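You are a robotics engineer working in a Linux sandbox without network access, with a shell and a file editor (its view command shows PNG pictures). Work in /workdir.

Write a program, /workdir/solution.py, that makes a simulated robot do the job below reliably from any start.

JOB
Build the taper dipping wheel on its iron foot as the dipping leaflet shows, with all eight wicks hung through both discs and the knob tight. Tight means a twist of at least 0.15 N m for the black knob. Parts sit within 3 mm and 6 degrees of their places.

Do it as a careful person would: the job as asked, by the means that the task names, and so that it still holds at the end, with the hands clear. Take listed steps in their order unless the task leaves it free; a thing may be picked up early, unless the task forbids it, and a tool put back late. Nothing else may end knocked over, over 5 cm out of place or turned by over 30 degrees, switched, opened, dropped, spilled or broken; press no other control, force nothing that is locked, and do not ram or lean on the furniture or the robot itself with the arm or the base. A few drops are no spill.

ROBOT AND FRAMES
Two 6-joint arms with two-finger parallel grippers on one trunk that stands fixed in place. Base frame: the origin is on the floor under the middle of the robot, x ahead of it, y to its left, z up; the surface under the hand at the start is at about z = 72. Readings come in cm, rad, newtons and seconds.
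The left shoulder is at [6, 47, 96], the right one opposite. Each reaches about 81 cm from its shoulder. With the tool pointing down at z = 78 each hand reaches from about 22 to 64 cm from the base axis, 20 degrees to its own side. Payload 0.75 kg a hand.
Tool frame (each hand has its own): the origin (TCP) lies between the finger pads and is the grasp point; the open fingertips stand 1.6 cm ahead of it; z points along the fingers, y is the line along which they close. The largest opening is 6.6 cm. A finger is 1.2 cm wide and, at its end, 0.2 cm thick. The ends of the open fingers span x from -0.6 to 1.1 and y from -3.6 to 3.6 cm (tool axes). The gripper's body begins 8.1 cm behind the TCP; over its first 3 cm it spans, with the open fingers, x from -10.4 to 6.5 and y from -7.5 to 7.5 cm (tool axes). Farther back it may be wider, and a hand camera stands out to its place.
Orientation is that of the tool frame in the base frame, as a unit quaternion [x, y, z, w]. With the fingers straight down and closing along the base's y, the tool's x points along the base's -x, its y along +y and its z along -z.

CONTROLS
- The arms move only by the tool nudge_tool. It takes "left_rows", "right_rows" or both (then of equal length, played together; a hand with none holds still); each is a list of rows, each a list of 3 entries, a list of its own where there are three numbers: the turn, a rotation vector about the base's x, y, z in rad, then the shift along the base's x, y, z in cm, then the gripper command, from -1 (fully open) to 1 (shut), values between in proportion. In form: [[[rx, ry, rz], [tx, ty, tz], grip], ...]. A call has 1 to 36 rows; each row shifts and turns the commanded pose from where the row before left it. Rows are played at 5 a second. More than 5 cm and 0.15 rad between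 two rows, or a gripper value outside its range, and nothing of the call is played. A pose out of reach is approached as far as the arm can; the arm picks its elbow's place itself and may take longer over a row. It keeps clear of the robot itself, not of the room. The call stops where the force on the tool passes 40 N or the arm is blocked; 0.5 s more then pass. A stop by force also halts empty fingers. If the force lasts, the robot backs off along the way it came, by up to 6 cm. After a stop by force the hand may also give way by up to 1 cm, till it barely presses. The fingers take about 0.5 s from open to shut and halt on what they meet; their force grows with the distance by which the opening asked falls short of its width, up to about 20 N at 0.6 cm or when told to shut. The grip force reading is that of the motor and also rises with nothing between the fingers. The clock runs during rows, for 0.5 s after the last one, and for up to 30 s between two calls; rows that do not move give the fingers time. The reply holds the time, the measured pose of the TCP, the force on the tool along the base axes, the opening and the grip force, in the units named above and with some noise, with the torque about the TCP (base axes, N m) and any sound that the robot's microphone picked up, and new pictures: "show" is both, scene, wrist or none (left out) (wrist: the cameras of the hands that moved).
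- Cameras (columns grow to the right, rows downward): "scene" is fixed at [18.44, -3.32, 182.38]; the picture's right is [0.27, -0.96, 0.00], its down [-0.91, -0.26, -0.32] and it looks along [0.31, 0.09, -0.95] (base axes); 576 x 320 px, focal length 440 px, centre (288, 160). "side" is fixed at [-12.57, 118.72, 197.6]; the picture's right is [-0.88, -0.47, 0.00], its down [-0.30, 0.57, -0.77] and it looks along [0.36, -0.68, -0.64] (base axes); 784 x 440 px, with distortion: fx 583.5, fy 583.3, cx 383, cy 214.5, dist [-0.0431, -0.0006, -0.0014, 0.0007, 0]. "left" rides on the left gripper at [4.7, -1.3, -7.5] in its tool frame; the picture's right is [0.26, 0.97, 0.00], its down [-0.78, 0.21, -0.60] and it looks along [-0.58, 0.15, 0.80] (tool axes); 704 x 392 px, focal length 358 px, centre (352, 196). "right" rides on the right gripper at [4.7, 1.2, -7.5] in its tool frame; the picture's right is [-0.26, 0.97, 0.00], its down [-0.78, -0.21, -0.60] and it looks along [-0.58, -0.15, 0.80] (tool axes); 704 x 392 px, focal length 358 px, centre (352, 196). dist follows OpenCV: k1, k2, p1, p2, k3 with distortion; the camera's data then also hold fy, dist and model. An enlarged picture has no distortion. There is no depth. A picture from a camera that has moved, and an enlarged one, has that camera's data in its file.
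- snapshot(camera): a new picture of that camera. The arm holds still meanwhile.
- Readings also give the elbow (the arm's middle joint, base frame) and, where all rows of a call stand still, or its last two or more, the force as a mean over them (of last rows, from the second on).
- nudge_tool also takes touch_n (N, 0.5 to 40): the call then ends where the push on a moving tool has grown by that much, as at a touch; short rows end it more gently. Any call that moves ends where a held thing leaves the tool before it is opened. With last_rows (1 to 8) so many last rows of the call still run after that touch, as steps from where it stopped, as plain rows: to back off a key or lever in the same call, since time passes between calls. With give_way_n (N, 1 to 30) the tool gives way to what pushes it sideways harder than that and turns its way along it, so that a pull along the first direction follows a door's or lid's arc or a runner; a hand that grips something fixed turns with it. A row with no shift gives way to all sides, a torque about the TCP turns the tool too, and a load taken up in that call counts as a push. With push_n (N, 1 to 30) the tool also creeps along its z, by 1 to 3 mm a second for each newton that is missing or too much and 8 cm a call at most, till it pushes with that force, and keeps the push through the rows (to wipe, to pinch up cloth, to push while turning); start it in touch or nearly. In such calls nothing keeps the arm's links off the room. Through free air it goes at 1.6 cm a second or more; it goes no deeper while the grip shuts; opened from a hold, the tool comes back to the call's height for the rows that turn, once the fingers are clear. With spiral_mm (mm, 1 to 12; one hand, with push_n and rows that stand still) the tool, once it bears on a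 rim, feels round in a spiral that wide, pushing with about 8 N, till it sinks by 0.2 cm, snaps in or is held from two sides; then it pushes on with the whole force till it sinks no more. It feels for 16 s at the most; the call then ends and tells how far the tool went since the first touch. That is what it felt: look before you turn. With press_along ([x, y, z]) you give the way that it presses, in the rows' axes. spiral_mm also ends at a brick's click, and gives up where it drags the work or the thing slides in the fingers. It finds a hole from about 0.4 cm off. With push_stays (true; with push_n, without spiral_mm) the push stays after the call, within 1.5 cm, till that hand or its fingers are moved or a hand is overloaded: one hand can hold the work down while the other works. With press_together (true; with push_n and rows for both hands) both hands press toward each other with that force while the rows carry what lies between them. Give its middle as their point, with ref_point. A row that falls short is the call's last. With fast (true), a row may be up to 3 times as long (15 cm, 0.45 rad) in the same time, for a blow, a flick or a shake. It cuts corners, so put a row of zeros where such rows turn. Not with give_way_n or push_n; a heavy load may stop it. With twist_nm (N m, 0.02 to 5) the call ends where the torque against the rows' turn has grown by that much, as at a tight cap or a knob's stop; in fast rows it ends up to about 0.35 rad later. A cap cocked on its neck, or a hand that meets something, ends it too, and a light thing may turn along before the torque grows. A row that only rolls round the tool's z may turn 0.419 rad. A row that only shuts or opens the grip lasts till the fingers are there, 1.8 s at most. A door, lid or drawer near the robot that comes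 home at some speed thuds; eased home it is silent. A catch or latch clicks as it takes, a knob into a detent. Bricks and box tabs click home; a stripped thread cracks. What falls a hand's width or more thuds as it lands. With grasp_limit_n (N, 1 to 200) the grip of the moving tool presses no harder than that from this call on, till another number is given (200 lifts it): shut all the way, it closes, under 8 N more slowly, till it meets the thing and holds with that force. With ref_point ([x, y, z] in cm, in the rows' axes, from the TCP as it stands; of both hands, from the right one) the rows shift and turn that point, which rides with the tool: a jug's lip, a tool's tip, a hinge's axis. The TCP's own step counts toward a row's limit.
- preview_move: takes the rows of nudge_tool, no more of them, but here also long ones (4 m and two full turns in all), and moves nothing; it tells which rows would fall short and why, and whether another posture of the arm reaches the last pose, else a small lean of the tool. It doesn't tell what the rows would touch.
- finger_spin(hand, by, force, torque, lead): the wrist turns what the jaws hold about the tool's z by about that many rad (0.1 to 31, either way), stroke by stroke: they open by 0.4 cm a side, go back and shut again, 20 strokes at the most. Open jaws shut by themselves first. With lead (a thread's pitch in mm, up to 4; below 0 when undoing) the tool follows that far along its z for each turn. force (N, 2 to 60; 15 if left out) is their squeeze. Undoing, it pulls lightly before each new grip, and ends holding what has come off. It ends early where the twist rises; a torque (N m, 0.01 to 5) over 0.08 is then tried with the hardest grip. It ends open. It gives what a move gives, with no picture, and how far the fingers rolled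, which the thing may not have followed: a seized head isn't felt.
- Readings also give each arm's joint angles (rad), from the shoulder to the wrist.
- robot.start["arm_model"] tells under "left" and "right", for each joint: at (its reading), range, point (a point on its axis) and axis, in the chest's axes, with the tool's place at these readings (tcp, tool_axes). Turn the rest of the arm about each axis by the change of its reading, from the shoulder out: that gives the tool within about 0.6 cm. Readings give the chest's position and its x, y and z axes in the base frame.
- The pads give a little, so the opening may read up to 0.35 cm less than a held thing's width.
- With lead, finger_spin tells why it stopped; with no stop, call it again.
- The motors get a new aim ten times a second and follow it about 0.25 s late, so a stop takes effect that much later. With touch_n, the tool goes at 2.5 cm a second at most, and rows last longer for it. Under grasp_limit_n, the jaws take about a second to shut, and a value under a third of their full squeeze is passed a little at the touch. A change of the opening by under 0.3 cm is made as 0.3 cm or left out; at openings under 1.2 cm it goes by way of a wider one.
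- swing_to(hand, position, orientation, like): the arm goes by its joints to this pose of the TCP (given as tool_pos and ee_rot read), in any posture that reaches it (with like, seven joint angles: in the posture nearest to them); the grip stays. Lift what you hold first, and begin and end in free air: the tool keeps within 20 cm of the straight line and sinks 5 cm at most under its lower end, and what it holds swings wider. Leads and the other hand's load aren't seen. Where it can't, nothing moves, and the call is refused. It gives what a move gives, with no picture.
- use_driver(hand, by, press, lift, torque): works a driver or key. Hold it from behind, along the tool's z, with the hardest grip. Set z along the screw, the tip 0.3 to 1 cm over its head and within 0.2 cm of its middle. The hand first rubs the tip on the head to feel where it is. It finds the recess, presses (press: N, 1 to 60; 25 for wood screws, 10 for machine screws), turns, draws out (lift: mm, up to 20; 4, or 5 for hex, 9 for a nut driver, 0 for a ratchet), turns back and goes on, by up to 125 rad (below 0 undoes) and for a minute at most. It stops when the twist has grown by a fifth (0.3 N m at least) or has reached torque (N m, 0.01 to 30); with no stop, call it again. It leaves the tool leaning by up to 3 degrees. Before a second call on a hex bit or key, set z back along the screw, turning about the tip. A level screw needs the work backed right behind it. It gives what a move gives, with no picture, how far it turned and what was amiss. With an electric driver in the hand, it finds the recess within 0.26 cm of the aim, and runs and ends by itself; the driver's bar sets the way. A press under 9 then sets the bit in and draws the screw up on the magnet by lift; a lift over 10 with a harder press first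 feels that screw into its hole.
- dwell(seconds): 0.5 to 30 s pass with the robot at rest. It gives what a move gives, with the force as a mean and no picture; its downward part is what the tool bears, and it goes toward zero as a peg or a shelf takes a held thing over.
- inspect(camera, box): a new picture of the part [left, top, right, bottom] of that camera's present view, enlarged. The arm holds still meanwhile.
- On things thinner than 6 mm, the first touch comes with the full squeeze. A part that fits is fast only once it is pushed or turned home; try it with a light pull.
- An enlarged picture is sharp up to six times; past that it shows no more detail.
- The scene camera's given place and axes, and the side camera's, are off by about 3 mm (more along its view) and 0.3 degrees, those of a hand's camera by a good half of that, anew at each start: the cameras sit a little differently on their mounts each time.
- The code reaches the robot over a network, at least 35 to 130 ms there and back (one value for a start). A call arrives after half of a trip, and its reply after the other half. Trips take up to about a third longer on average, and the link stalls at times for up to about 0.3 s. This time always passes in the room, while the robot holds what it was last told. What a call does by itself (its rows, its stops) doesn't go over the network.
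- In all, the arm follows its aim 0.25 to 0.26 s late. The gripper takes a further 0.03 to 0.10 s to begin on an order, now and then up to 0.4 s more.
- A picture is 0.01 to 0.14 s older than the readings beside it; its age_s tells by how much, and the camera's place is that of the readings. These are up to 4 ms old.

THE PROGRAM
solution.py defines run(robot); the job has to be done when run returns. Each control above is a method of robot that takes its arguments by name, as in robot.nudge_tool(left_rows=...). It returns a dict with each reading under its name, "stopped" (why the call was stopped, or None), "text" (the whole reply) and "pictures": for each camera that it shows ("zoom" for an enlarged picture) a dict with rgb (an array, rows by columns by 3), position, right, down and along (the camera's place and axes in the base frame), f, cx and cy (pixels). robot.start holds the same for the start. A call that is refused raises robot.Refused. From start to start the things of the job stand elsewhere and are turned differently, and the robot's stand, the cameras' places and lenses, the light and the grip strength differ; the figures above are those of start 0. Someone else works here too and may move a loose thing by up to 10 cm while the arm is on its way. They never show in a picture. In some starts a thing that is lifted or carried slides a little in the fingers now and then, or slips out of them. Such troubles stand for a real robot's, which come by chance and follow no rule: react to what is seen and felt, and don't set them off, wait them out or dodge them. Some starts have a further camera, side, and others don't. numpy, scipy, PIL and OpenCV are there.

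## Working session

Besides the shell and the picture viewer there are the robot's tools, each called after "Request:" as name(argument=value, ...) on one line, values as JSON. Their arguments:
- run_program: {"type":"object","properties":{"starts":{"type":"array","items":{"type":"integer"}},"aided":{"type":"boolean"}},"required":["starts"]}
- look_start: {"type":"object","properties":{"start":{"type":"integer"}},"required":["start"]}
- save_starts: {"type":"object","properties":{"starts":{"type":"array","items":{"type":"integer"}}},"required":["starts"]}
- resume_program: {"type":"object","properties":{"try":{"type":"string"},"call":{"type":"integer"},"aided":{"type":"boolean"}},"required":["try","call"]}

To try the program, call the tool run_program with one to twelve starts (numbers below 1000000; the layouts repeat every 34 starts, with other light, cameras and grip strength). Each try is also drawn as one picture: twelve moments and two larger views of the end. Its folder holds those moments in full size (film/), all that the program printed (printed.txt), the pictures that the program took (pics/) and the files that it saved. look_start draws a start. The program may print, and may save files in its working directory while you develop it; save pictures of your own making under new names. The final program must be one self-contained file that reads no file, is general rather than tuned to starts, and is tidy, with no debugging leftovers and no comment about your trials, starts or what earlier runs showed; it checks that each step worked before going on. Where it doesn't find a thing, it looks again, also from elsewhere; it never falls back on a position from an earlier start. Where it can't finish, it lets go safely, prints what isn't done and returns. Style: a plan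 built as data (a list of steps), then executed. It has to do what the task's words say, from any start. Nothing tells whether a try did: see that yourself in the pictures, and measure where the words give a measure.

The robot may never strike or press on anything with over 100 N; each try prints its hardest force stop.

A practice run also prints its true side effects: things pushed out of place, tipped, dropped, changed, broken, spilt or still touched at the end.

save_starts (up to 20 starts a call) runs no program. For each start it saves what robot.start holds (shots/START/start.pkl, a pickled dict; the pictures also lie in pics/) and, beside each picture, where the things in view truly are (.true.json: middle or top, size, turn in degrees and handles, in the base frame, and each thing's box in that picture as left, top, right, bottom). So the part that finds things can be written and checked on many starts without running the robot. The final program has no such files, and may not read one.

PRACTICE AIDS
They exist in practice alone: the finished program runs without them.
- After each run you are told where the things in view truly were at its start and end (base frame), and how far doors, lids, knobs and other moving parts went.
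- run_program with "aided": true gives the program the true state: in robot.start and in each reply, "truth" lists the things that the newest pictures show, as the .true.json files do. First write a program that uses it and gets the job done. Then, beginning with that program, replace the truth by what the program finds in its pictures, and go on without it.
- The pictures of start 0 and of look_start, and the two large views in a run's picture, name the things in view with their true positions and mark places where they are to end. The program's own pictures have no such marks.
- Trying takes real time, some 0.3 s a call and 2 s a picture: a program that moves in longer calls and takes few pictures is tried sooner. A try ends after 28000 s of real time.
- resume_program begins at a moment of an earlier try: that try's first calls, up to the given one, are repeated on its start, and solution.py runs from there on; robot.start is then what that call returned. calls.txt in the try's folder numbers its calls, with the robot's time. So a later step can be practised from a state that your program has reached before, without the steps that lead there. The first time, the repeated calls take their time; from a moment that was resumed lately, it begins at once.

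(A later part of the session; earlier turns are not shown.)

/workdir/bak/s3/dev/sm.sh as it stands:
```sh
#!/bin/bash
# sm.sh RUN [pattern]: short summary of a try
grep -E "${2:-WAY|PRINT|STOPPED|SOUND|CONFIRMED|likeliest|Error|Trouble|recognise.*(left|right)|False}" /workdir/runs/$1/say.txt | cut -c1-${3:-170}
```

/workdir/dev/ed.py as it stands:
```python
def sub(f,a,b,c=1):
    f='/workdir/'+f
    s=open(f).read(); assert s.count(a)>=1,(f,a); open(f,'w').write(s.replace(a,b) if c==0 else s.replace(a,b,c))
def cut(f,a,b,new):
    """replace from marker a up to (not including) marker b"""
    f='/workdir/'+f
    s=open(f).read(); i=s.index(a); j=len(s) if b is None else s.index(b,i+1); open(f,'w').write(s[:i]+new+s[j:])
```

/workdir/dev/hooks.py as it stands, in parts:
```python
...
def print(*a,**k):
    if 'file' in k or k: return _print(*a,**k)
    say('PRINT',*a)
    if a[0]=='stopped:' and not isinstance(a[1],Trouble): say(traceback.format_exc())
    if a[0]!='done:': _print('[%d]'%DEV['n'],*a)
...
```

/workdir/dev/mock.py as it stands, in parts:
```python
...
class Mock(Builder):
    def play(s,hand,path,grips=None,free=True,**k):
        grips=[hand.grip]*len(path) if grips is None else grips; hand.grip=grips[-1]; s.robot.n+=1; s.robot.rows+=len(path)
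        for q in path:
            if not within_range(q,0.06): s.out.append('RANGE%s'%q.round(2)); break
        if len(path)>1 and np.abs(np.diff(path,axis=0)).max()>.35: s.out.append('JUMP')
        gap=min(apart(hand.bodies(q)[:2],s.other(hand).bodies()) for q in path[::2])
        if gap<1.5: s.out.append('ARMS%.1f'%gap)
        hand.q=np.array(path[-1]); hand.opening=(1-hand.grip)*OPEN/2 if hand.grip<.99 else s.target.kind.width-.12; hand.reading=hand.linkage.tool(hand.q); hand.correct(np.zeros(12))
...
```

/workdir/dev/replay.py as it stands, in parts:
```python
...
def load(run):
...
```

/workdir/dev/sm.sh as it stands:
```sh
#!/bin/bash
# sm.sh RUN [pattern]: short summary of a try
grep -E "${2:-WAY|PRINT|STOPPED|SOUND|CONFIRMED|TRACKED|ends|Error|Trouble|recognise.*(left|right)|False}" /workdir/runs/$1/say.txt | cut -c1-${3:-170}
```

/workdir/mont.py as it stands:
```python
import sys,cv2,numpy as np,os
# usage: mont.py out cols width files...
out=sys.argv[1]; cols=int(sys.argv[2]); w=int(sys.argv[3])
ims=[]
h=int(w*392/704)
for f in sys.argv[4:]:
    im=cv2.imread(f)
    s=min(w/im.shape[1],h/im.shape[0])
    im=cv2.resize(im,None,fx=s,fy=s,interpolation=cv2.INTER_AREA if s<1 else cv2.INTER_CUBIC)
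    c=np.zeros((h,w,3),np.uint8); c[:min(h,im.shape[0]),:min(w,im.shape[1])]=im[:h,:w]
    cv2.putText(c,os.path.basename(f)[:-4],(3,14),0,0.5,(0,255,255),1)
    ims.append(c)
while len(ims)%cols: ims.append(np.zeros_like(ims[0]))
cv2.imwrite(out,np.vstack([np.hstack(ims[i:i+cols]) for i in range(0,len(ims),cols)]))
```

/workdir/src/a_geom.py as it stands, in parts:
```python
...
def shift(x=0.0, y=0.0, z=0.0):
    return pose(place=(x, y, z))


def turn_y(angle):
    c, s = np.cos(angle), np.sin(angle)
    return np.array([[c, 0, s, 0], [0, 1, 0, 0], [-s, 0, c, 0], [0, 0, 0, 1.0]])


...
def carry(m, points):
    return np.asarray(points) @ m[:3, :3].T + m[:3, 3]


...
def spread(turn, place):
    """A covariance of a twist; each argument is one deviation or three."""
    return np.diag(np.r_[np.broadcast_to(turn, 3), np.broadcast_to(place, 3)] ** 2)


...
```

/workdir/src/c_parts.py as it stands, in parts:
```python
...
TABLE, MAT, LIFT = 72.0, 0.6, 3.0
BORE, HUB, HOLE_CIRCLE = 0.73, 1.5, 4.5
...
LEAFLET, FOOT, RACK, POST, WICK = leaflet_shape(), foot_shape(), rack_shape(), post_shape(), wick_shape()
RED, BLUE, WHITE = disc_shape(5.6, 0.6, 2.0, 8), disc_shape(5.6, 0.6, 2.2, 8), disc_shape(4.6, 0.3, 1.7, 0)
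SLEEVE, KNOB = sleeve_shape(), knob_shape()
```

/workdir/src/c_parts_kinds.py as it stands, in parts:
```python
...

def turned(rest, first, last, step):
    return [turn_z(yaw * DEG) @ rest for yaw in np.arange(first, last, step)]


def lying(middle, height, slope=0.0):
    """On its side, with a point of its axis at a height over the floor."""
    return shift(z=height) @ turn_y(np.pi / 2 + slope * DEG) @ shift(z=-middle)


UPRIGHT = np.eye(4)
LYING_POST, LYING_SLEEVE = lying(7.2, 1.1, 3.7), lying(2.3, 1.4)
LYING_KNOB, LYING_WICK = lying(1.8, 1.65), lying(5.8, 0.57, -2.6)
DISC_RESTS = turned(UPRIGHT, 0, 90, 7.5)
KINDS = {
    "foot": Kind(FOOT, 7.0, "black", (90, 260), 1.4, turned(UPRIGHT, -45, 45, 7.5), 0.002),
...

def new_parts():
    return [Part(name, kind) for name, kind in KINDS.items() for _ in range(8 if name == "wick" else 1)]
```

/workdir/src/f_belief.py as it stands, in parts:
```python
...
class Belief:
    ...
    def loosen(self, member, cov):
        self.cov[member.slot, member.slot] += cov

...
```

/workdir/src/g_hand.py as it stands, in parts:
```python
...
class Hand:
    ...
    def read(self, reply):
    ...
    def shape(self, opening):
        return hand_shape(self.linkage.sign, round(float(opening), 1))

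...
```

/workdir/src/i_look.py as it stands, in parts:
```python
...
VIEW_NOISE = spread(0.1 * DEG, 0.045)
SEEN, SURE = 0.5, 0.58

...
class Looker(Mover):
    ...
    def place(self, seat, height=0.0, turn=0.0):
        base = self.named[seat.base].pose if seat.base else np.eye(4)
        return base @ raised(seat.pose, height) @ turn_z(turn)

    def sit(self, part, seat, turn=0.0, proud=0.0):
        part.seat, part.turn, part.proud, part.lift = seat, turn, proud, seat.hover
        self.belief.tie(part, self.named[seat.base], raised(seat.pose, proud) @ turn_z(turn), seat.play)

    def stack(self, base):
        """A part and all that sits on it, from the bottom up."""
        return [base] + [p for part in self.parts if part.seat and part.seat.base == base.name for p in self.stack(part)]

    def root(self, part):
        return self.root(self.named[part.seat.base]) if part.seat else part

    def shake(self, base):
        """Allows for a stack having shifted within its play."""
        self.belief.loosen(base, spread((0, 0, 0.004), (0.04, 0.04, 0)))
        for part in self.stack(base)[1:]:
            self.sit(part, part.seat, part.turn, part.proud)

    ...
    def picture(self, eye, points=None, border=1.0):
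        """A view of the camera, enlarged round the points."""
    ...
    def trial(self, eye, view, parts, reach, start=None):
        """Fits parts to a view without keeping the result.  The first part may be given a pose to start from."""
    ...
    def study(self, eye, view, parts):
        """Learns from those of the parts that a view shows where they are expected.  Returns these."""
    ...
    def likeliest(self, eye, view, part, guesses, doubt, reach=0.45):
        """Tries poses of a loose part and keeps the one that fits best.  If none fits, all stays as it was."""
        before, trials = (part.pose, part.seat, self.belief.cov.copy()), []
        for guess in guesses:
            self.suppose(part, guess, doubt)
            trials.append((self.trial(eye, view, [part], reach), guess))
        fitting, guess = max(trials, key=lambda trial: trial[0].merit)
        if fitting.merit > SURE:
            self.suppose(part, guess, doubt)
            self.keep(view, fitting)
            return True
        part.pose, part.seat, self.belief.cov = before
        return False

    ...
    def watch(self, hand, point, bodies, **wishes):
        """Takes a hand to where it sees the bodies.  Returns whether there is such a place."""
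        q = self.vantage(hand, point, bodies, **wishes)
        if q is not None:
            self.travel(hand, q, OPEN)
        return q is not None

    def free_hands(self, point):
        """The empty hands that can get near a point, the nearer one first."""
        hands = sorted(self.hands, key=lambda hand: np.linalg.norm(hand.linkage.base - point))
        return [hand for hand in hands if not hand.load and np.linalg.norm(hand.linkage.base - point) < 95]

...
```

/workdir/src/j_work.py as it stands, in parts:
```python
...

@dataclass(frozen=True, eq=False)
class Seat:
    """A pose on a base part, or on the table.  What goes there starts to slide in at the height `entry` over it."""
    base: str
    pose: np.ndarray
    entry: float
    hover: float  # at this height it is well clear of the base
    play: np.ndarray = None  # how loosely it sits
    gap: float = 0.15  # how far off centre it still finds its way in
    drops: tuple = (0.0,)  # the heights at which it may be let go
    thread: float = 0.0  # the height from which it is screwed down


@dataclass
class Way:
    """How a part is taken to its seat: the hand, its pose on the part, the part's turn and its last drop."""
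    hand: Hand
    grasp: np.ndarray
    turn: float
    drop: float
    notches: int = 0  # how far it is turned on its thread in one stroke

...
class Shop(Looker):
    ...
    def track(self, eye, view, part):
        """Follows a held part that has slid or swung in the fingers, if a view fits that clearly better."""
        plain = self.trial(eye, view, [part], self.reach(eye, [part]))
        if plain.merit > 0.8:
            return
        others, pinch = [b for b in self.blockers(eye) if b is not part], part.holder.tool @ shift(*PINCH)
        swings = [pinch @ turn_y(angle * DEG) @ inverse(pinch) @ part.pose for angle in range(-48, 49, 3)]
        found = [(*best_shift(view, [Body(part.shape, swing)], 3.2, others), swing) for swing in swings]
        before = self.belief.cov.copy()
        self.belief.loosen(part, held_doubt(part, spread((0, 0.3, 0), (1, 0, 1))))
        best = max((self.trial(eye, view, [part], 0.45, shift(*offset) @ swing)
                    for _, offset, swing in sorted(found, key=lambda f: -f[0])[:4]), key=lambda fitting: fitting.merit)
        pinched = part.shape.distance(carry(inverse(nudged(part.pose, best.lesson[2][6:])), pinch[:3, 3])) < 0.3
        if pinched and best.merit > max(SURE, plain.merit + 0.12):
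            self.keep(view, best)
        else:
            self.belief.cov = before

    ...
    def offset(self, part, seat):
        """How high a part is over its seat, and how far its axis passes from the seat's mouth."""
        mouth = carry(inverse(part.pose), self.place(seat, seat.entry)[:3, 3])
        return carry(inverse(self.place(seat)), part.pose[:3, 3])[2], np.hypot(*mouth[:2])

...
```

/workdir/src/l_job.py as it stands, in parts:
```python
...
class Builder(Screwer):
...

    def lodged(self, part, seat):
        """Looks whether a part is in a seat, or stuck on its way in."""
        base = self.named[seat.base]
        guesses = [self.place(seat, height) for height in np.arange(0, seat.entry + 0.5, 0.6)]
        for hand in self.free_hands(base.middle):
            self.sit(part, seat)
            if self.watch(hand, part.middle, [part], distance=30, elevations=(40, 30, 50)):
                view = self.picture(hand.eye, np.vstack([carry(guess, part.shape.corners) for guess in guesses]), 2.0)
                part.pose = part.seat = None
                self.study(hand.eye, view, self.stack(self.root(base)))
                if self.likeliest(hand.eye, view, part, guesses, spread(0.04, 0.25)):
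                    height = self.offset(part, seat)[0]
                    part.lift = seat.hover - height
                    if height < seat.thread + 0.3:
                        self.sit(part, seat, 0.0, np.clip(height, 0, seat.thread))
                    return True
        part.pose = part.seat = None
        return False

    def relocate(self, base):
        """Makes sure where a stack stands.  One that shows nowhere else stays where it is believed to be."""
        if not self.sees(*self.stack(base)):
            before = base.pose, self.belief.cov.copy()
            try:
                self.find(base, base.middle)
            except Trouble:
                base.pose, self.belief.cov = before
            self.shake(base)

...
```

```bash
cd /workdir && for k in 1 2 9; do echo == $k; grep -E "^      foot" runs/019_start$k/say.txt | awk '{print $2,$4,$6,$(NF-2)}' | awk 'NR%6==0' | tr '\n' ';'; echo; grep -B14 -m1 "TWIST" runs/019_start$k/say.txt | cut -c1-130 | grep -v wick; done; grep -B4 "post is not where" runs/019_start9/say.txt | cut -c1-150;  grep -B2 "wick is not where" runs/019_start9/say.txt | cut -c1-150; grep -B1 "wick is not where" runs/019_start2/say.txt | cut -c1-150; ls runs/019_start9 | grep -E "v0051|v0235"; ls runs/019_start2 | grep -E "v0193|v0212|v019"
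```

```text
== 1
ok 0.85 371 0.3;ok 0.84 370 0.3;ok 0.77 78 0.1;ok 0.90 64 0.6;ok 0.74 44 0.3;
      white keeper ok  share 0.93 n  95 moved [ 0.05 -0.06  0.  ] 0.2deg  err [-0.02  0.25  0.06] yaw 3.5 tilt 0.2/0
      knob         ok  share 0.74 n  90 moved [ 0.05 -0.07 -0.1 ] 2.0deg  err [-0.01  0.22 -0.09] yaw -19.9 tilt 1.1/0
[679 1259s] CONFIRMED knob rel [ 0.   -0.   -0.09] rot [ 0.9  0.1 -1.4] err [-0.01  0.22 -0.09] yaw -19.9 tilt 1.1/0
[679 1259s] PRINT done: screw the knob on tight
[681 1262s] study left reach 0.86 0.4s
      foot         ok  share 0.99 n  34 moved [0.01 0.01 0.  ] 0.6deg  err [-0.07  0.3   0.03] yaw 0.0 tilt 0.2/0
      red disc     ok  share 0.85 n  89 moved [ 0.    0.04 -0.01] 2.8deg  err [-0.07  0.33 -0.  ] yaw -0.2 tilt 0.4/0
      blue disc    ok  share 0.92 n 258 moved [ 0.01  0.01 -0.02] 3.9deg  err [-0.06  0.32 -0.01] yaw -0.3 tilt 0.2/0
      white keeper ok  share 0.92 n 340 moved [ 0.03  0.02 -0.  ] 2.4deg  err [-0.04  0.34  0.06] yaw 1.2 tilt 0.2/0
      knob         ok  share 0.62 n  95 moved [ 0.   -0.    0.01] 2.5deg  err [-0.06  0.32  0.02] yaw -20.8 tilt 0.3/0
[681 1262s] TWIST True -3.4 [('blue disc', -93.0), ('post', -92.0), ('knob', -161.0), ('foot', -90.0)]
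== 2
ok 0.77 166 0.2;ok 0.98 33 -0.0;ok 0.70 41 0.1;ok 0.74 21 -0.;ok 0.71 43 0.2;ok 0.76 21 -0.;ok 0.88 65 -4.1;ok 0.73 18 -3.1;
      white keeper ok  share 0.92 n  73 moved [ 0.   -0.01  0.01] 0.3deg  err [ 0.34 -0.04  0.08] yaw 0.0 tilt 0.1/0
      knob         ok  share 0.64 n  90 moved [ 0.01 -0.01 -0.04] 3.9deg  err [ 0.38 -0.04 -0.02] yaw -35.6 tilt 1.0/0
[772 1537s] CONFIRMED knob rel [-0.   -0.   -0.05] rot [-0.7  0.5 -3.6] err [ 0.38 -0.04 -0.02] yaw -35.6 tilt 1.0/0
[772 1537s] PRINT done: screw the knob on tight
[774 1542s] study right reach 0.86 0.4s
      foot         ok  share 0.99 n  35 moved [ 0.01 -0.02  0.  ] 0.1deg  err [ 0.33 -0.07  0.05] yaw -3.0 tilt 0.1/0
      red disc     ok  share 0.82 n  93 moved [-0.02 -0.03 -0.01] 0.7deg  err [ 0.3  -0.08  0.01] yaw -0.5 tilt 0.3/0
      blue disc    ok  share 0.94 n 262 moved [-0.01 -0.02 -0.03] 1.4deg  err [ 0.29 -0.06 -0.01] yaw -1.2 tilt 0.1/0
      white keeper ok  share 0.89 n 341 moved [-0.02 -0.03 -0.01] 0.7deg  err [ 0.28 -0.07  0.06] yaw -0.5 tilt 0.1/0
      knob         ok  share 0.68 n  93 moved [-0.   -0.02  0.  ] 2.3deg  err [ 0.29 -0.05  0.03] yaw -29.6 tilt 0.5/0
[774 1542s] TWIST True -1.2 [('blue disc', -3.0), ('post', -92.0), ('knob', 74.0), ('foot', -90.0)]
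== 9
ok 0.81 79 -0.04;ok 0.91 180 0.3;ok 0.85 78 0.4;ok 0.93 60 -0.2;ok 0.81 43 -2.2;
      white keeper ok  share 0.94 n  88 moved [-0.03  0.05 -0.  ] 0.4deg  err [-0.12  0.23 -0.  ] yaw 1.0 tilt 0.3/0
      knob         ok  share 0.70 n  89 moved [-0.02  0.05 -0.09] 4.5deg  err [-0.12  0.25 -0.14] yaw 36.0 tilt 0.9/0
[642 1280s] CONFIRMED knob rel [-0.01 -0.   -0.08] rot [ 0.4  0.6 -4. ] err [-0.12  0.25 -0.14] yaw 36.0 tilt 0.9/0
[642 1280s] PRINT done: screw the knob on tight
[645 1288s] study left reach 0.86 0.5s
      foot         ok  share 0.99 n  35 moved [-0.01  0.02 -0.  ] 0.6deg  err [-0.05  0.23 -0.02] yaw -2.3 tilt 0.3/0
      red disc     ok  share 0.86 n  91 moved [-0.02  0.05 -0.03] 3.1deg  err [-0.08  0.24 -0.08] yaw 0.2 tilt 0.3/0
      blue disc    ok  share 0.94 n 260 moved [-0.04  0.05 -0.03] 3.6deg  err [-0.13  0.22 -0.08] yaw -0.4 tilt 0.3/0
      white keeper ok  share 0.92 n 341 moved [-0.04  0.08 -0.02] 2.5deg  err [-0.14  0.25 -0.02] yaw -1.2 tilt 0.3/0
      knob         ok  share 0.64 n  93 moved [-0.04  0.06 -0.01] 5.8deg  err [-0.15  0.22 -0.06] yaw 34.5 tilt 0.4/0
[645 1288s] TWIST True -3.1 [('blue disc', 175.0), ('post', -2.0), ('knob', 93.0), ('foot', -90.0)]
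[49 72s] WAY post left lean 60 drop 0.0
[49 72s] WAY post left lean 80 drop 0.0
[51 79s] study left reach 0.34 0.0s
      post         NO  share 0.65 n 206 moved [0. 0. 0.] 0.0deg  err [-0.02  0.25  0.06] yaw 0.6 tilt 94.0/94
[51 79s] PRINT post: the post is not where it was
[235 486s] study left reach 0.86 0.1s
      wick         NO  share 0.09 n  23 moved [0. 0. 0.] 0.0deg  err [-0.17  0.19  0.8 ] yaw -0.7 tilt 4.5/0
[235 486s] PRINT wick: the wick is not where it was
      wick         NO  share 0.19 n  56 moved [0. 0. 0.] 0.0deg  err [0.28 0.28 0.34] yaw -3.8 tilt 86.3/87
[193 388s] PRINT wick: the wick is not where it was
--
      wick         NO  share 0.16 n  57 moved [0. 0. 0.] 0.0deg  err [0.22 0.29 0.37] yaw -4.1 tilt 86.4/87
[212 428s] PRINT wick: the wick is not where it was
--
      wick         NO  share 0.19 n  55 moved [0. 0. 0.] 0.0deg  err [0.25 0.25 0.35] yaw -3.3 tilt 86.4/87
[231 469s] PRINT wick: the wick is not where it was
--
      wick         NO  share 0.14 n  58 moved [0. 0. 0.] 0.0deg  err [0.22 0.24 0.37] yaw -4.7 tilt 86.4/87
[250 510s] PRINT wick: the wick is not where it was
--
      wick         NO  share 0.22 n  58 moved [0. 0. 0.] 0.0deg  err [0.18 0.25 0.4 ] yaw -5.9 tilt 86.3/87
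[273 561s] PRINT wick: the wick is not where it was
v0051_025.jpg
v0235_071.jpg
v0190_057.jpg
v0193_058.jpg
v0197_059.jpg
v0199_060.jpg
v0212_066.jpg
```

```bash
cd /workdir && ls runs/019_start6 | grep ^v | sed -n 17,34p | tr '\n' ' '; bash dev/sm.sh 019_start6 "PRINT|recognise.*post" 150 | head -12; python3 mont.py /tmp/o.png 2 704 runs/019_start2/v0190_057.jpg runs/019_start2/v0193_058.jpg runs/019_start9/v0051_025.jpg runs/019_start9/v0235_071.jpg
```

```text
v0028_017.jpg v0030_018.jpg v0032_019.jpg v0042_020.jpg v0044_021.jpg v0046_022.jpg v0048_023.jpg v0050_024.jpg v0052_025.jpg v0054_026.jpg v0056_027.jpg v0058_028.jpg v0059_029.jpg v0061_030.jpg v0063_031.jpg v0065_032.jpg v0067_033.jpg v0070_034.jpg [30 37s] PRINT done: find the parts
[38 50s] PRINT post: the post has slipped out
[59 81s] recognise left post [17.14 17.3 ] True ['0.61/3', '0.51/0', '0.43/0', '0.40/0'] err [-15.1  -19.2   -8.39] yaw 14.6 tilt 92.6/0
[71 105s] recognise left post [18.28 15.37] True ['0.53/0', '0.60/1', '0.36/1', '0.47/0'] err [-15.43 -22.83  -8.75] yaw -4.4 tilt 95.0/0
[81 124s] recognise left post [68.21 -5.42] True ['0.54/0', '0.33/0', '0.30/2', '0.65/0'] err [ 33.55 -43.42  -8.46] yaw 6.3 tilt 93.2/0
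[84 128s] PRINT post: no grip takes the post to its seat
[93 144s] recognise right post [ 60.98 -12.19] False ['0.11/1', '0.16/1', '0.13/2', '0.17/1'] 
[96 148s] recognise left post [ 61.85 -11.88] False ['0.10/2', '0.11/3', '0.12/2', '0.13/9'] 
[99 151s] recognise left post [ 61.54 -11.64] False ['0.14/6', '0.13/6', '0.13/6', '0.11/5'] 
[100 151s] recognise left post [69.96 27.79] False ['0.22/0', '0.40/1', '0.22/1', '0.29/2'] 
[106 160s] recognise right post [ 61.24 -12.28] False ['0.11/0', '0.13/1', '0.18/3', '0.14/1'] 
[107 160s] recognise right post [68.15 -0.16] False ['0.50/1', '0.48/0', '0.16/1', '0.16/1'] 
```

View /tmp/o.png

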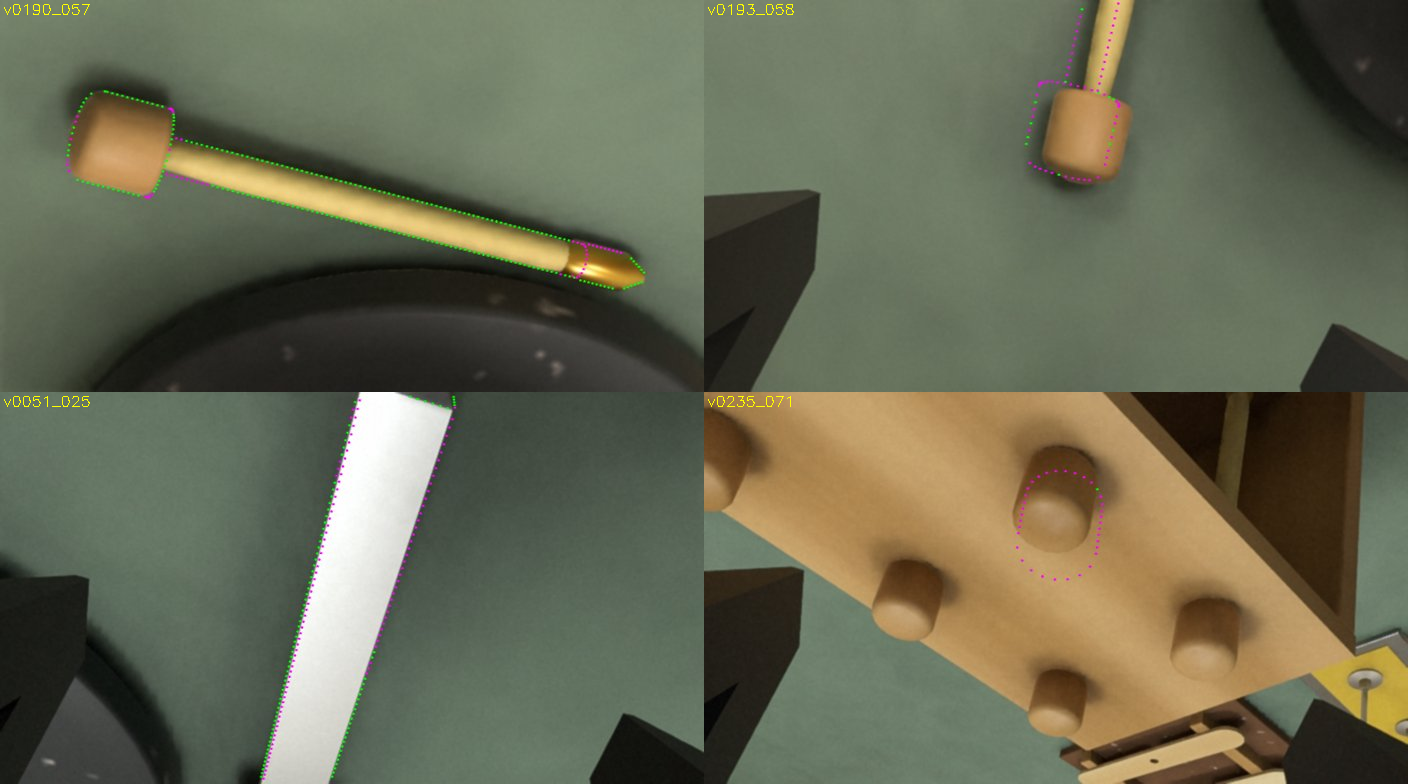

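```bash
cd /workdir && python3 - <<'E'
exec(open('/workdir/dev/ed.py').read())
sub('src/i_look.py','''        """Allows for a stack having shifted within its play."""
        self.belief.loosen(base, spread((0, 0, 0.004), (0.04, 0.04, 0)))
''','''        """Allows for a stack having shifted a little, and its parts within their play."""
        self.belief.loosen(base, base.kind.drift)
''')
sub('src/i_look.py','SEEN, SURE = 0.5, 0.58','SEEN = 0.5')
sub('src/i_look.py','if fitting.merit > SURE:','if fitting.merit > part.kind.sure:')
sub('src/j_work.py','max(SURE, plain.merit + 0.12)','max(part.kind.sure, plain.merit + 0.12)')
cut('src/c_parts_kinds.py','@dataclass(frozen=True, eq=False)','def turned','''@dataclass(frozen=True, eq=False)
class Kind:
    """How a kind of thing looks, how it may rest and where it is gripped."""
    shape: Shape
    girth: float  # the radius that tells its distance in a picture
    paint: str
    area: tuple  # the least and the most of its paint that shows, in square cm
    spot: float  # the height of that paint over the floor
    rests: list  # its poses on the floor
    rock: float  # how far it may be tipped from those
    drift: np.ndarray  # how far it may be from where the last look put it
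    width: float = 0.0
    ledge: float = 0.0  # the fingertips stay above this height
    square: bool = False  # it fits its seat only at quarter turns
    flat: bool = False  # it is gripped only on its faces
    stands: list = None  # the poses in which it may be put down
    flip: np.ndarray = None  # turns it end over end, if its ends differ only in the bevel of the bore
    sure: float = 0.58  # the share of its edges that tells it from other things


''')
cut('src/c_parts_kinds.py','KINDS = {','def new_parts','''HEAVY, STEADY, LIGHT = spread(0, (0.04, 0.04, 0)), spread((0, 0, 0.004), (0.04, 0.04, 0)), spread(0.025, 0.2)


def disc_kind(shape, radius, paint, area, plate, ledge):
    return Kind(shape, radius, paint, area, plate, turned(UPRIGHT, 0, 90, 7.5), 0.06, STEADY, 2 * HUB, ledge,
                square=True, stands=[UPRIGHT])


KINDS = {
    "foot": Kind(FOOT, 7.0, "black", (90, 260), 1.4, turned(UPRIGHT, -45, 45, 7.5), 0.002, HEAVY),
    "rack": Kind(RACK, 4.0, "wood", (130, 520), 10.0, turned(shift(-5), -30, 31, 4), 0.002, STEADY),
    "leaflet": Kind(LEAFLET, 2.0, "white", (400, 2600), 13.0, turned(shift(-7), -30, 31, 3), 0.002, STEADY),
    "post": Kind(POST, 5.0, "steel", (13, 50), 1.2, turned(LYING_POST, 0, 360, 5), 0.05, LIGHT, 1.4, 9.8,
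                 square=True, flat=True, stands=turned(LYING_POST, 0, 360, 45), sure=0.7),
    "red disc": disc_kind(RED, 5.6, "red", (55, 150), 0.6, 0.85),
    "blue disc": disc_kind(BLUE, 5.6, "blue", (55, 150), 0.6, 0.9),
    "white keeper": disc_kind(WHITE, 4.6, "white", (35, 100), 0.4, 0.55),
    "sleeve": Kind(SLEEVE, 1.4, "wood", (3, 32), 2.0, turned(UPRIGHT, 0, 90, 15) + turned(LYING_SLEEVE, 0, 180, 10),
                   0.03, LIGHT, 2.8, 2.0, square=True, stands=[UPRIGHT] + turned(LYING_SLEEVE, 135, 226, 45),
                   flip=shift(z=4.6) @ turn_y(np.pi)),
    "knob": Kind(KNOB, 1.4, "black", (4.5, 22), 1.8, [UPRIGHT, lying(1.5, 1.5, 90)] + turned(LYING_KNOB, 0, 360, 12),
                 0.04, LIGHT, 3.4, 1.5, stands=[UPRIGHT] + turned(LYING_KNOB, 0, 360, 45)),
    "wick": Kind(WICK, 1.5, "wood", (3, 20), 0.5, turned(LYING_WICK, 0, 360, 5), 0.04, LIGHT, 1.48, 9.25,
                 stands=turned(LYING_WICK, 0, 360, 45), sure=0.68),
}


''')
sub('src/c_parts_kinds.py','DISC_RESTS = turned(UPRIGHT, 0, 90, 7.5)\n','')
cut('src/l_job.py','    def lodged(self','    def relocate','''    def lodged(self, part, seat):
        """Looks whether a part is in a seat, or stuck on its way in."""
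        base = self.named[seat.base]
        guesses = [self.place(seat, height) for height in np.arange(0, seat.entry + 0.5, 0.6)]
        for hand in self.free_hands(base.middle):
            self.sit(part, seat)
            if self.watch(hand, part.middle, [part], distance=30, elevations=(40, 30, 50)):
                view = self.picture(hand.eye, np.vstack([carry(guess, part.shape.corners) for guess in guesses]), 2.0)
                part.pose = part.seat = None
                self.study(hand.eye, view, self.stack(self.root(base)))
                self.sit(part, seat)
                if not seat.thread and self.trial(hand.eye, view, [part], 0.45).merit > 0.72:
                    return True
                if self.likeliest(hand.eye, view, part, guesses, spread(0.05, 0.5), 1.2):
                    height, aside = self.offset(part, seat)
                    part.lift = max(seat.hover - height, LIFT)
                    if height < seat.thread + 0.3 and aside < 0.5:
                        self.sit(part, seat, 0.0, np.clip(height, 0, seat.thread))
                    return True
        part.pose = part.seat = None
        return False

''')
E
grep -n "SURE" src/*.py; bash dev/sm.sh 019_start4 "PRINT|STOPPED|SOUND|WAY sleeve|ends|recognise.*sleeve.*True" 170 | grep -v "done:" | head -14; python3 - <<'E'
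import pickle
log=pickle.load(open('/workdir/runs/019_start4/log.pkl','rb'))
old=None
for n,(c,kw,r) in enumerate(log['calls'][80:125],81):
    tr=[t for t in r.get('truth') or [] if t['name']=='wooden sleeve']
    if tr and tr[0]['centre']!=old: old=tr[0]['centre']; print(n,r.get('t'),old,end=' | ')
E
```

```text
[11 6s] recognise scene sleeve [ 54.4  -38.03] True ['0.94/0', '0.94/1', '0.94/3', '0.94/4'] err [-0.03  0.07 -0.27] yaw 0.3 tilt 0.2/0
[78 134s] ends ['0.81/0', '0.81/12', '0.81/12', '0.56/2', '0.56/2', '0.56/2'] err [-0.51 -0.22 -0.05] yaw 0.2 tilt 0.2/0
[78 134s] WAY sleeve right lean 28 drop 0.0
[85 148s] STOPPED INJECTED drop of ('sleeve', 1, 1, 5)
[85 148s] SOUND ['heard: thud']
[85 148s] PRINT sleeve: the sleeve has slipped out
[86 150s] SOUND ['heard: thud, thud']
[103 172s] recognise right sleeve [ 72.49 -21.44] True ['0.59/0', '0.14/1', '0.16/4', '0.12/0'] err [24.29 49.04 72.28] yaw -26.1 tilt 90.3/90
[107 178s] ends ['0.82/1', '0.15/0', '0.82/1', '0.82/1', '0.82/1', '0.83/1'] err [24.64 49.5  72.41] yaw 34.2 tilt 90.6/90
[108 178s] WAY sleeve right lean 28 drop 0.0
[108 178s] WAY sleeve None
[108 178s] WAY sleeve left lean 28 drop 0.0
[108 178s] WAY sleeve None
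[108 178s] WAY sleeve right lean 28 drop 0.0
81 140.2 [54.0, -37.5, 74.9] | 84 145.0 [53.8, -37.6, 77.8] | 85 148.4 [56.8, -52.2, 73.4] | 86 149.6 [48.8, -69.3, 1.8] | 87 151.2 [48.5, -68.6, 1.4] | 
```

```bash
cd /workdir && ls && wc -l src/* && cat build.py
```

```text
bak
build.py
dev
mont.py
pics
runs
shots
solution.py
src
start0
    87 src/a_geom.py
   171 src/b_shape.py
   120 src/c_parts.py
    77 src/c_parts_kinds.py
   204 src/d_fit.py
    84 src/e_arm.py
   120 src/f_belief.py
   142 src/g_hand.py
   194 src/h_move.py
   298 src/i_look.py
   244 src/j_work.py
    94 src/k_knob.py
   199 src/l_job.py
    50 src/m_plan.py
  2084 total
"""build.py [dev MAIN.py | final]"""
import sys,glob
src=''.join(open(f).read() for f in sorted(glob.glob('/workdir/src/*.py')))
if sys.argv[1]=='dev':
    src+='\n\n'+open('/workdir/dev/hooks.py').read()
    for f in sys.argv[2:]: src+='\n\n'+open(f).read()
    src+='\n\nrun=logged(run)\n'
open('/workdir/solution.py','w').write(src)
compile(src,'solution.py','exec'); print(len(src.splitlines()),'lines')
```

```bash
cd /workdir && cat src/c_parts.py src/c_parts_kinds.py
```

```text
# ---------------------------------------------------------------- the parts
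# Each part's frame has its origin at its lower end and z along its axis.

TABLE, MAT, LIFT = 72.0, 0.6, 3.0
BORE, HUB, HOLE_CIRCLE = 0.73, 1.5, 4.5
FOOT_PLATE, FOOT_TOP = 1.45, 3.45
POST_HALF, COLLAR_TOP, POST_SHOULDER, POST_TOP = 0.7, 3.0, 13.4, 14.5
WICK_SHANK, WICK_LENGTH, WICK_HEAD = 9.0, 10.5, 0.74
RACK_TOP, RACK_POST = 10.85, (-6.0, 5.0)
RACK_HOLES = [(x, y) for x in (3.0, 8.0) for y in (-7.5, -2.5, 2.5, 7.5)]


def disc_shape(radius, plate, height, holes):
    shape = Shape(Drum(radius, 0, plate), Drum(HUB, plate, height))
    shape.ring(radius, 0, worth=0.7, fine=plate < 0.4)
    shape.ring(radius, plate)
    shape.ring(HUB, height, worth=0.7)
    shape.ring(HUB, plate, worth=0.4)
    shape.flank(HUB, plate, height)
    shape.square(BORE, height, worth=1.5)
    for angle in np.arange(holes) * np.pi / 4:
        centre = HOLE_CIRCLE * np.cos(angle), HOLE_CIRCLE * np.sin(angle)
        shape.ring(0.45, plate - 0.12, centre, mouth=plate)
        shape.ring(0.57, plate, centre, worth=0.4, fine=True)
    return shape


def foot_shape():
    boss = (-1.7, 1.7)
    shape = Shape(Drum(7, 0, 1.0), Drum(6.55, 1.0, FOOT_PLATE), box(boss, boss, (FOOT_PLATE, FOOT_TOP)))
    shape.ring(7, 0, worth=0.2)
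    shape.shoulder(7, FOOT_PLATE, 0.45)
    shape.flank(7, 0, 1.0)
    shape.square(1.7, FOOT_TOP)
    shape.square(1.7, FOOT_PLATE)
    shape.uprights(boss, boss, (FOOT_PLATE, FOOT_TOP))
    shape.square(0.85, FOOT_TOP, worth=0.6, fine=True)
    shape.square(BORE, FOOT_TOP - 0.12, mouth=FOOT_TOP)
    return shape


def sleeve_shape():
    shape = Shape(Drum(1.4, 0, 4.6))
    shape.flank(1.4, 0, 4.6)
    shape.ring(1.4, 0)
    shape.ring(1.4, 4.6)
    shape.square(BORE, 4.6, worth=1.5)
    shape.square(0.85, 0)
    shape.square(BORE, 0.12, mouth=0)
    return shape


def post_shape():
    side = (-POST_HALF, POST_HALF)
    shape = Shape(Drum(1.4, 2.4, COLLAR_TOP), box(side, side, (0, 13.2)), Drum(0.26, 13.2, POST_TOP))
    shape.ring(1.4, 2.4, worth=0.7)
    shape.ring(1.4, COLLAR_TOP)
    shape.flank(1.4, 2.4, COLLAR_TOP)
    shape.uprights(side, side, (COLLAR_TOP, 13.2))
    shape.uprights(side, side, (0.2, 2.4))
    shape.square(POST_HALF, COLLAR_TOP, worth=0.5)
    shape.square(POST_HALF, 13.2)
    shape.square(0.55, POST_SHOULDER, worth=0.5, fine=True)
    shape.flank(0.26, POST_SHOULDER, POST_TOP - 0.1)
    shape.ring(0.2, POST_TOP, fine=True)
    return shape


def wick_shape():
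    shape = Shape(Drum(WICK_HEAD, WICK_SHANK, 10.25), Drum(0.3, 0.4, WICK_SHANK))
    shape.flank(WICK_HEAD, WICK_SHANK + 0.1, 10.2)
    shape.ring(WICK_HEAD, WICK_SHANK + 0.04, worth=0.6)
    shape.shoulder(WICK_HEAD, 10.4, 0.25, worth=0.4)
    shape.flank(0.3, 1.35, WICK_SHANK)
    shape.ring(0.3, 1.34, fine=True)
    shape.flank(0.32, 0.5, 1.3)
    shape.flank(0.05, 0, 0.47, 0.32, worth=2.0)
    return shape


def knob_shape():
    shape = Shape(Drum(1.65, 1.39, 2.78), Drum(1.19, 0, 1.39), Drum(1.1, 2.78, 2.97), slack=0.055)
    shape.ring(1.19, 0, worth=1.5)
    shape.flank(1.19, 0, 1.39, worth=1.5)
    shape.flank(1.745, 1.39, 2.78)
    shape.ring(1.69, 1.39, worth=0.5)
    shape.ring(1.69, 2.78)
    return shape


def rack_shape():
    board, shelf = ((-10.5, 10.5), (-11, 11)), ((1.0, 10.0), (-10.5, 10.5))
    holder = [(c - 1.71, c + 1.71) for c in RACK_POST]
    under = RACK_TOP - 0.6
    shape = Shape(box(*board, (0, MAT)), box(*shelf, (under, RACK_TOP)), box(*holder, (MAT, 2.6)),
                  box(shelf[0], (9.72, 10.5), (MAT, under)), box(shelf[0], (-10.5, -9.72), (MAT, under)))
    shape.outline(*board, 0, worth=0.3)
    shape.outline(*board, MAT - 0.04, worth=0.7)
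    shape.outline(*shelf, RACK_TOP)
    shape.outline(*shelf, under)
    shape.uprights(shelf[0], (-10.5, -9.72, 9.72, 10.5), (MAT, under))
    shape.outline(*holder, 2.6)
    shape.outline(*holder, MAT, worth=0.4)
    shape.uprights(*holder, (MAT, 2.6))
    return shape


def leaflet_shape():
    corners = [(0, -20.8, 0.3), (0, 20.8, 0.3), (14.7, 20.8, 26.0), (14.7, -20.8, 26.0)]
    shape = Shape(Block(corners + [(17, -20.8, 0), (17, 20.8, 0)]))
    for k in range(4):
        shape.line(corners[k - 1], corners[k])
    return shape


LEAFLET, FOOT, RACK, POST, WICK = leaflet_shape(), foot_shape(), rack_shape(), post_shape(), wick_shape()
RED, BLUE, WHITE = disc_shape(5.6, 0.6, 2.0, 8), disc_shape(5.6, 0.6, 2.2, 8), disc_shape(4.6, 0.3, 1.7, 0)
SLEEVE, KNOB = sleeve_shape(), knob_shape()


# ---------------------------------------------------------------- kinds of things

# Each paint is told by its redness, blueness and lightness beside those of the table.
PAINTS = {
    "green": lambda r, b, light: (abs(r) < 0.06) & (abs(b) < 0.09) & (light > -0.6),
    "red": lambda r, b, light: (r > 0.3) & (b + 0.3 * r > 0.15) & (light > -0.9),
    "blue": lambda r, b, light: (b - r > 0.17) & (b > 0.22),
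    "white": lambda r, b, light: (b + r > 0.14) & (abs(b - r) < 0.2) & (b > 0) & (light > 0.1),
    "black": lambda r, b, light: (b + r > 0.14) & (abs(b - r) < 0.2) & (b > 0) & (light < 0.05),
    "steel": lambda r, b, light: (b + r > 0.14) & (abs(b - r) < 0.2) & (b > 0),
    "wood": lambda r, b, light: (r > 0.1) & (b < -0.06) & (b + 0.8 * r < 0.09 + 0.3 * np.maximum(light, 0)),
}


@dataclass(frozen=True, eq=False)
class Kind:
    """How a kind of thing looks, how it may rest and where it is gripped."""
    shape: Shape
    girth: float  # the radius that tells its distance in a picture
    paint: str
    area: tuple  # the least and the most of its paint that shows, in square cm
    spot: float  # the height of that paint over the floor
    rests: list  # its poses on the floor
    rock: float  # how far it may be tipped from those
    drift: np.ndarray  # how far it may be from where the last look put it
    width: float = 0.0
    ledge: float = 0.0  # the fingertips stay above this height
    square: bool = False  # it fits its seat only at quarter turns
    flat: bool = False  # it is gripped only on its faces
    stands: list = None  # the poses in which it may be put down
    flip: np.ndarray = None  # turns it end over end, if its ends differ only in the bevel of the bore
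    sure: float = 0.58  # the share of its edges that tells it from other things


def turned(rest, first, last, step):
    return [turn_z(yaw * DEG) @ rest for yaw in np.arange(first, last, step)]


def lying(middle, height, slope=0.0):
    """On its side, with a point of its axis at a height over the floor."""
    return shift(z=height) @ turn_y(np.pi / 2 + slope * DEG) @ shift(z=-middle)


UPRIGHT = np.eye(4)
LYING_POST, LYING_SLEEVE = lying(7.2, 1.1, 3.7), lying(2.3, 1.4)
LYING_KNOB, LYING_WICK = lying(1.8, 1.65), lying(5.8, 0.57, -2.6)
HEAVY, STEADY, LIGHT = spread(0, (0.04, 0.04, 0)), spread((0, 0, 0.004), (0.04, 0.04, 0)), spread(0.025, 0.2)


def disc_kind(shape, radius, paint, area, plate, ledge):
    return Kind(shape, radius, paint, area, plate, turned(UPRIGHT, 0, 90, 7.5), 0.06, STEADY, 2 * HUB, ledge,
                square=True, stands=[UPRIGHT])


KINDS = {
    "foot": Kind(FOOT, 7.0, "black", (90, 260), 1.4, turned(UPRIGHT, -45, 45, 7.5), 0.002, HEAVY),
    "rack": Kind(RACK, 4.0, "wood", (130, 520), 10.0, turned(shift(-5), -30, 31, 4), 0.002, STEADY),
    "leaflet": Kind(LEAFLET, 2.0, "white", (400, 2600), 13.0, turned(shift(-7), -30, 31, 3), 0.002, STEADY),
    "post": Kind(POST, 5.0, "steel", (13, 50), 1.2, turned(LYING_POST, 0, 360, 5), 0.05, LIGHT, 1.4, 9.8,
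                 square=True, flat=True, stands=turned(LYING_POST, 0, 360, 45), sure=0.7),
    "red disc": disc_kind(RED, 5.6, "red", (55, 150), 0.6, 0.85),
    "blue disc": disc_kind(BLUE, 5.6, "blue", (55, 150), 0.6, 0.9),
    "white keeper": disc_kind(WHITE, 4.6, "white", (35, 100), 0.4, 0.55),
    "sleeve": Kind(SLEEVE, 1.4, "wood", (3, 32), 2.0, turned(UPRIGHT, 0, 90, 15) + turned(LYING_SLEEVE, 0, 180, 10),
                   0.03, LIGHT, 2.8, 2.0, square=True, stands=[UPRIGHT] + turned(LYING_SLEEVE, 135, 226, 45),
                   flip=shift(z=4.6) @ turn_y(np.pi)),
    "knob": Kind(KNOB, 1.4, "black", (4.5, 22), 1.8, [UPRIGHT, lying(1.5, 1.5, 90)] + turned(LYING_KNOB, 0, 360, 12),
                 0.04, LIGHT, 3.4, 1.5, stands=[UPRIGHT] + turned(LYING_KNOB, 0, 360, 45)),
    "wick": Kind(WICK, 1.5, "wood", (3, 20), 0.5, turned(LYING_WICK, 0, 360, 5), 0.04, LIGHT, 1.48, 9.25,
                 stands=turned(LYING_WICK, 0, 360, 45), sure=0.68),
}


def new_parts():
    return [Part(name, kind) for name, kind in KINDS.items() for _ in range(8 if name == "wick" else 1)]
```

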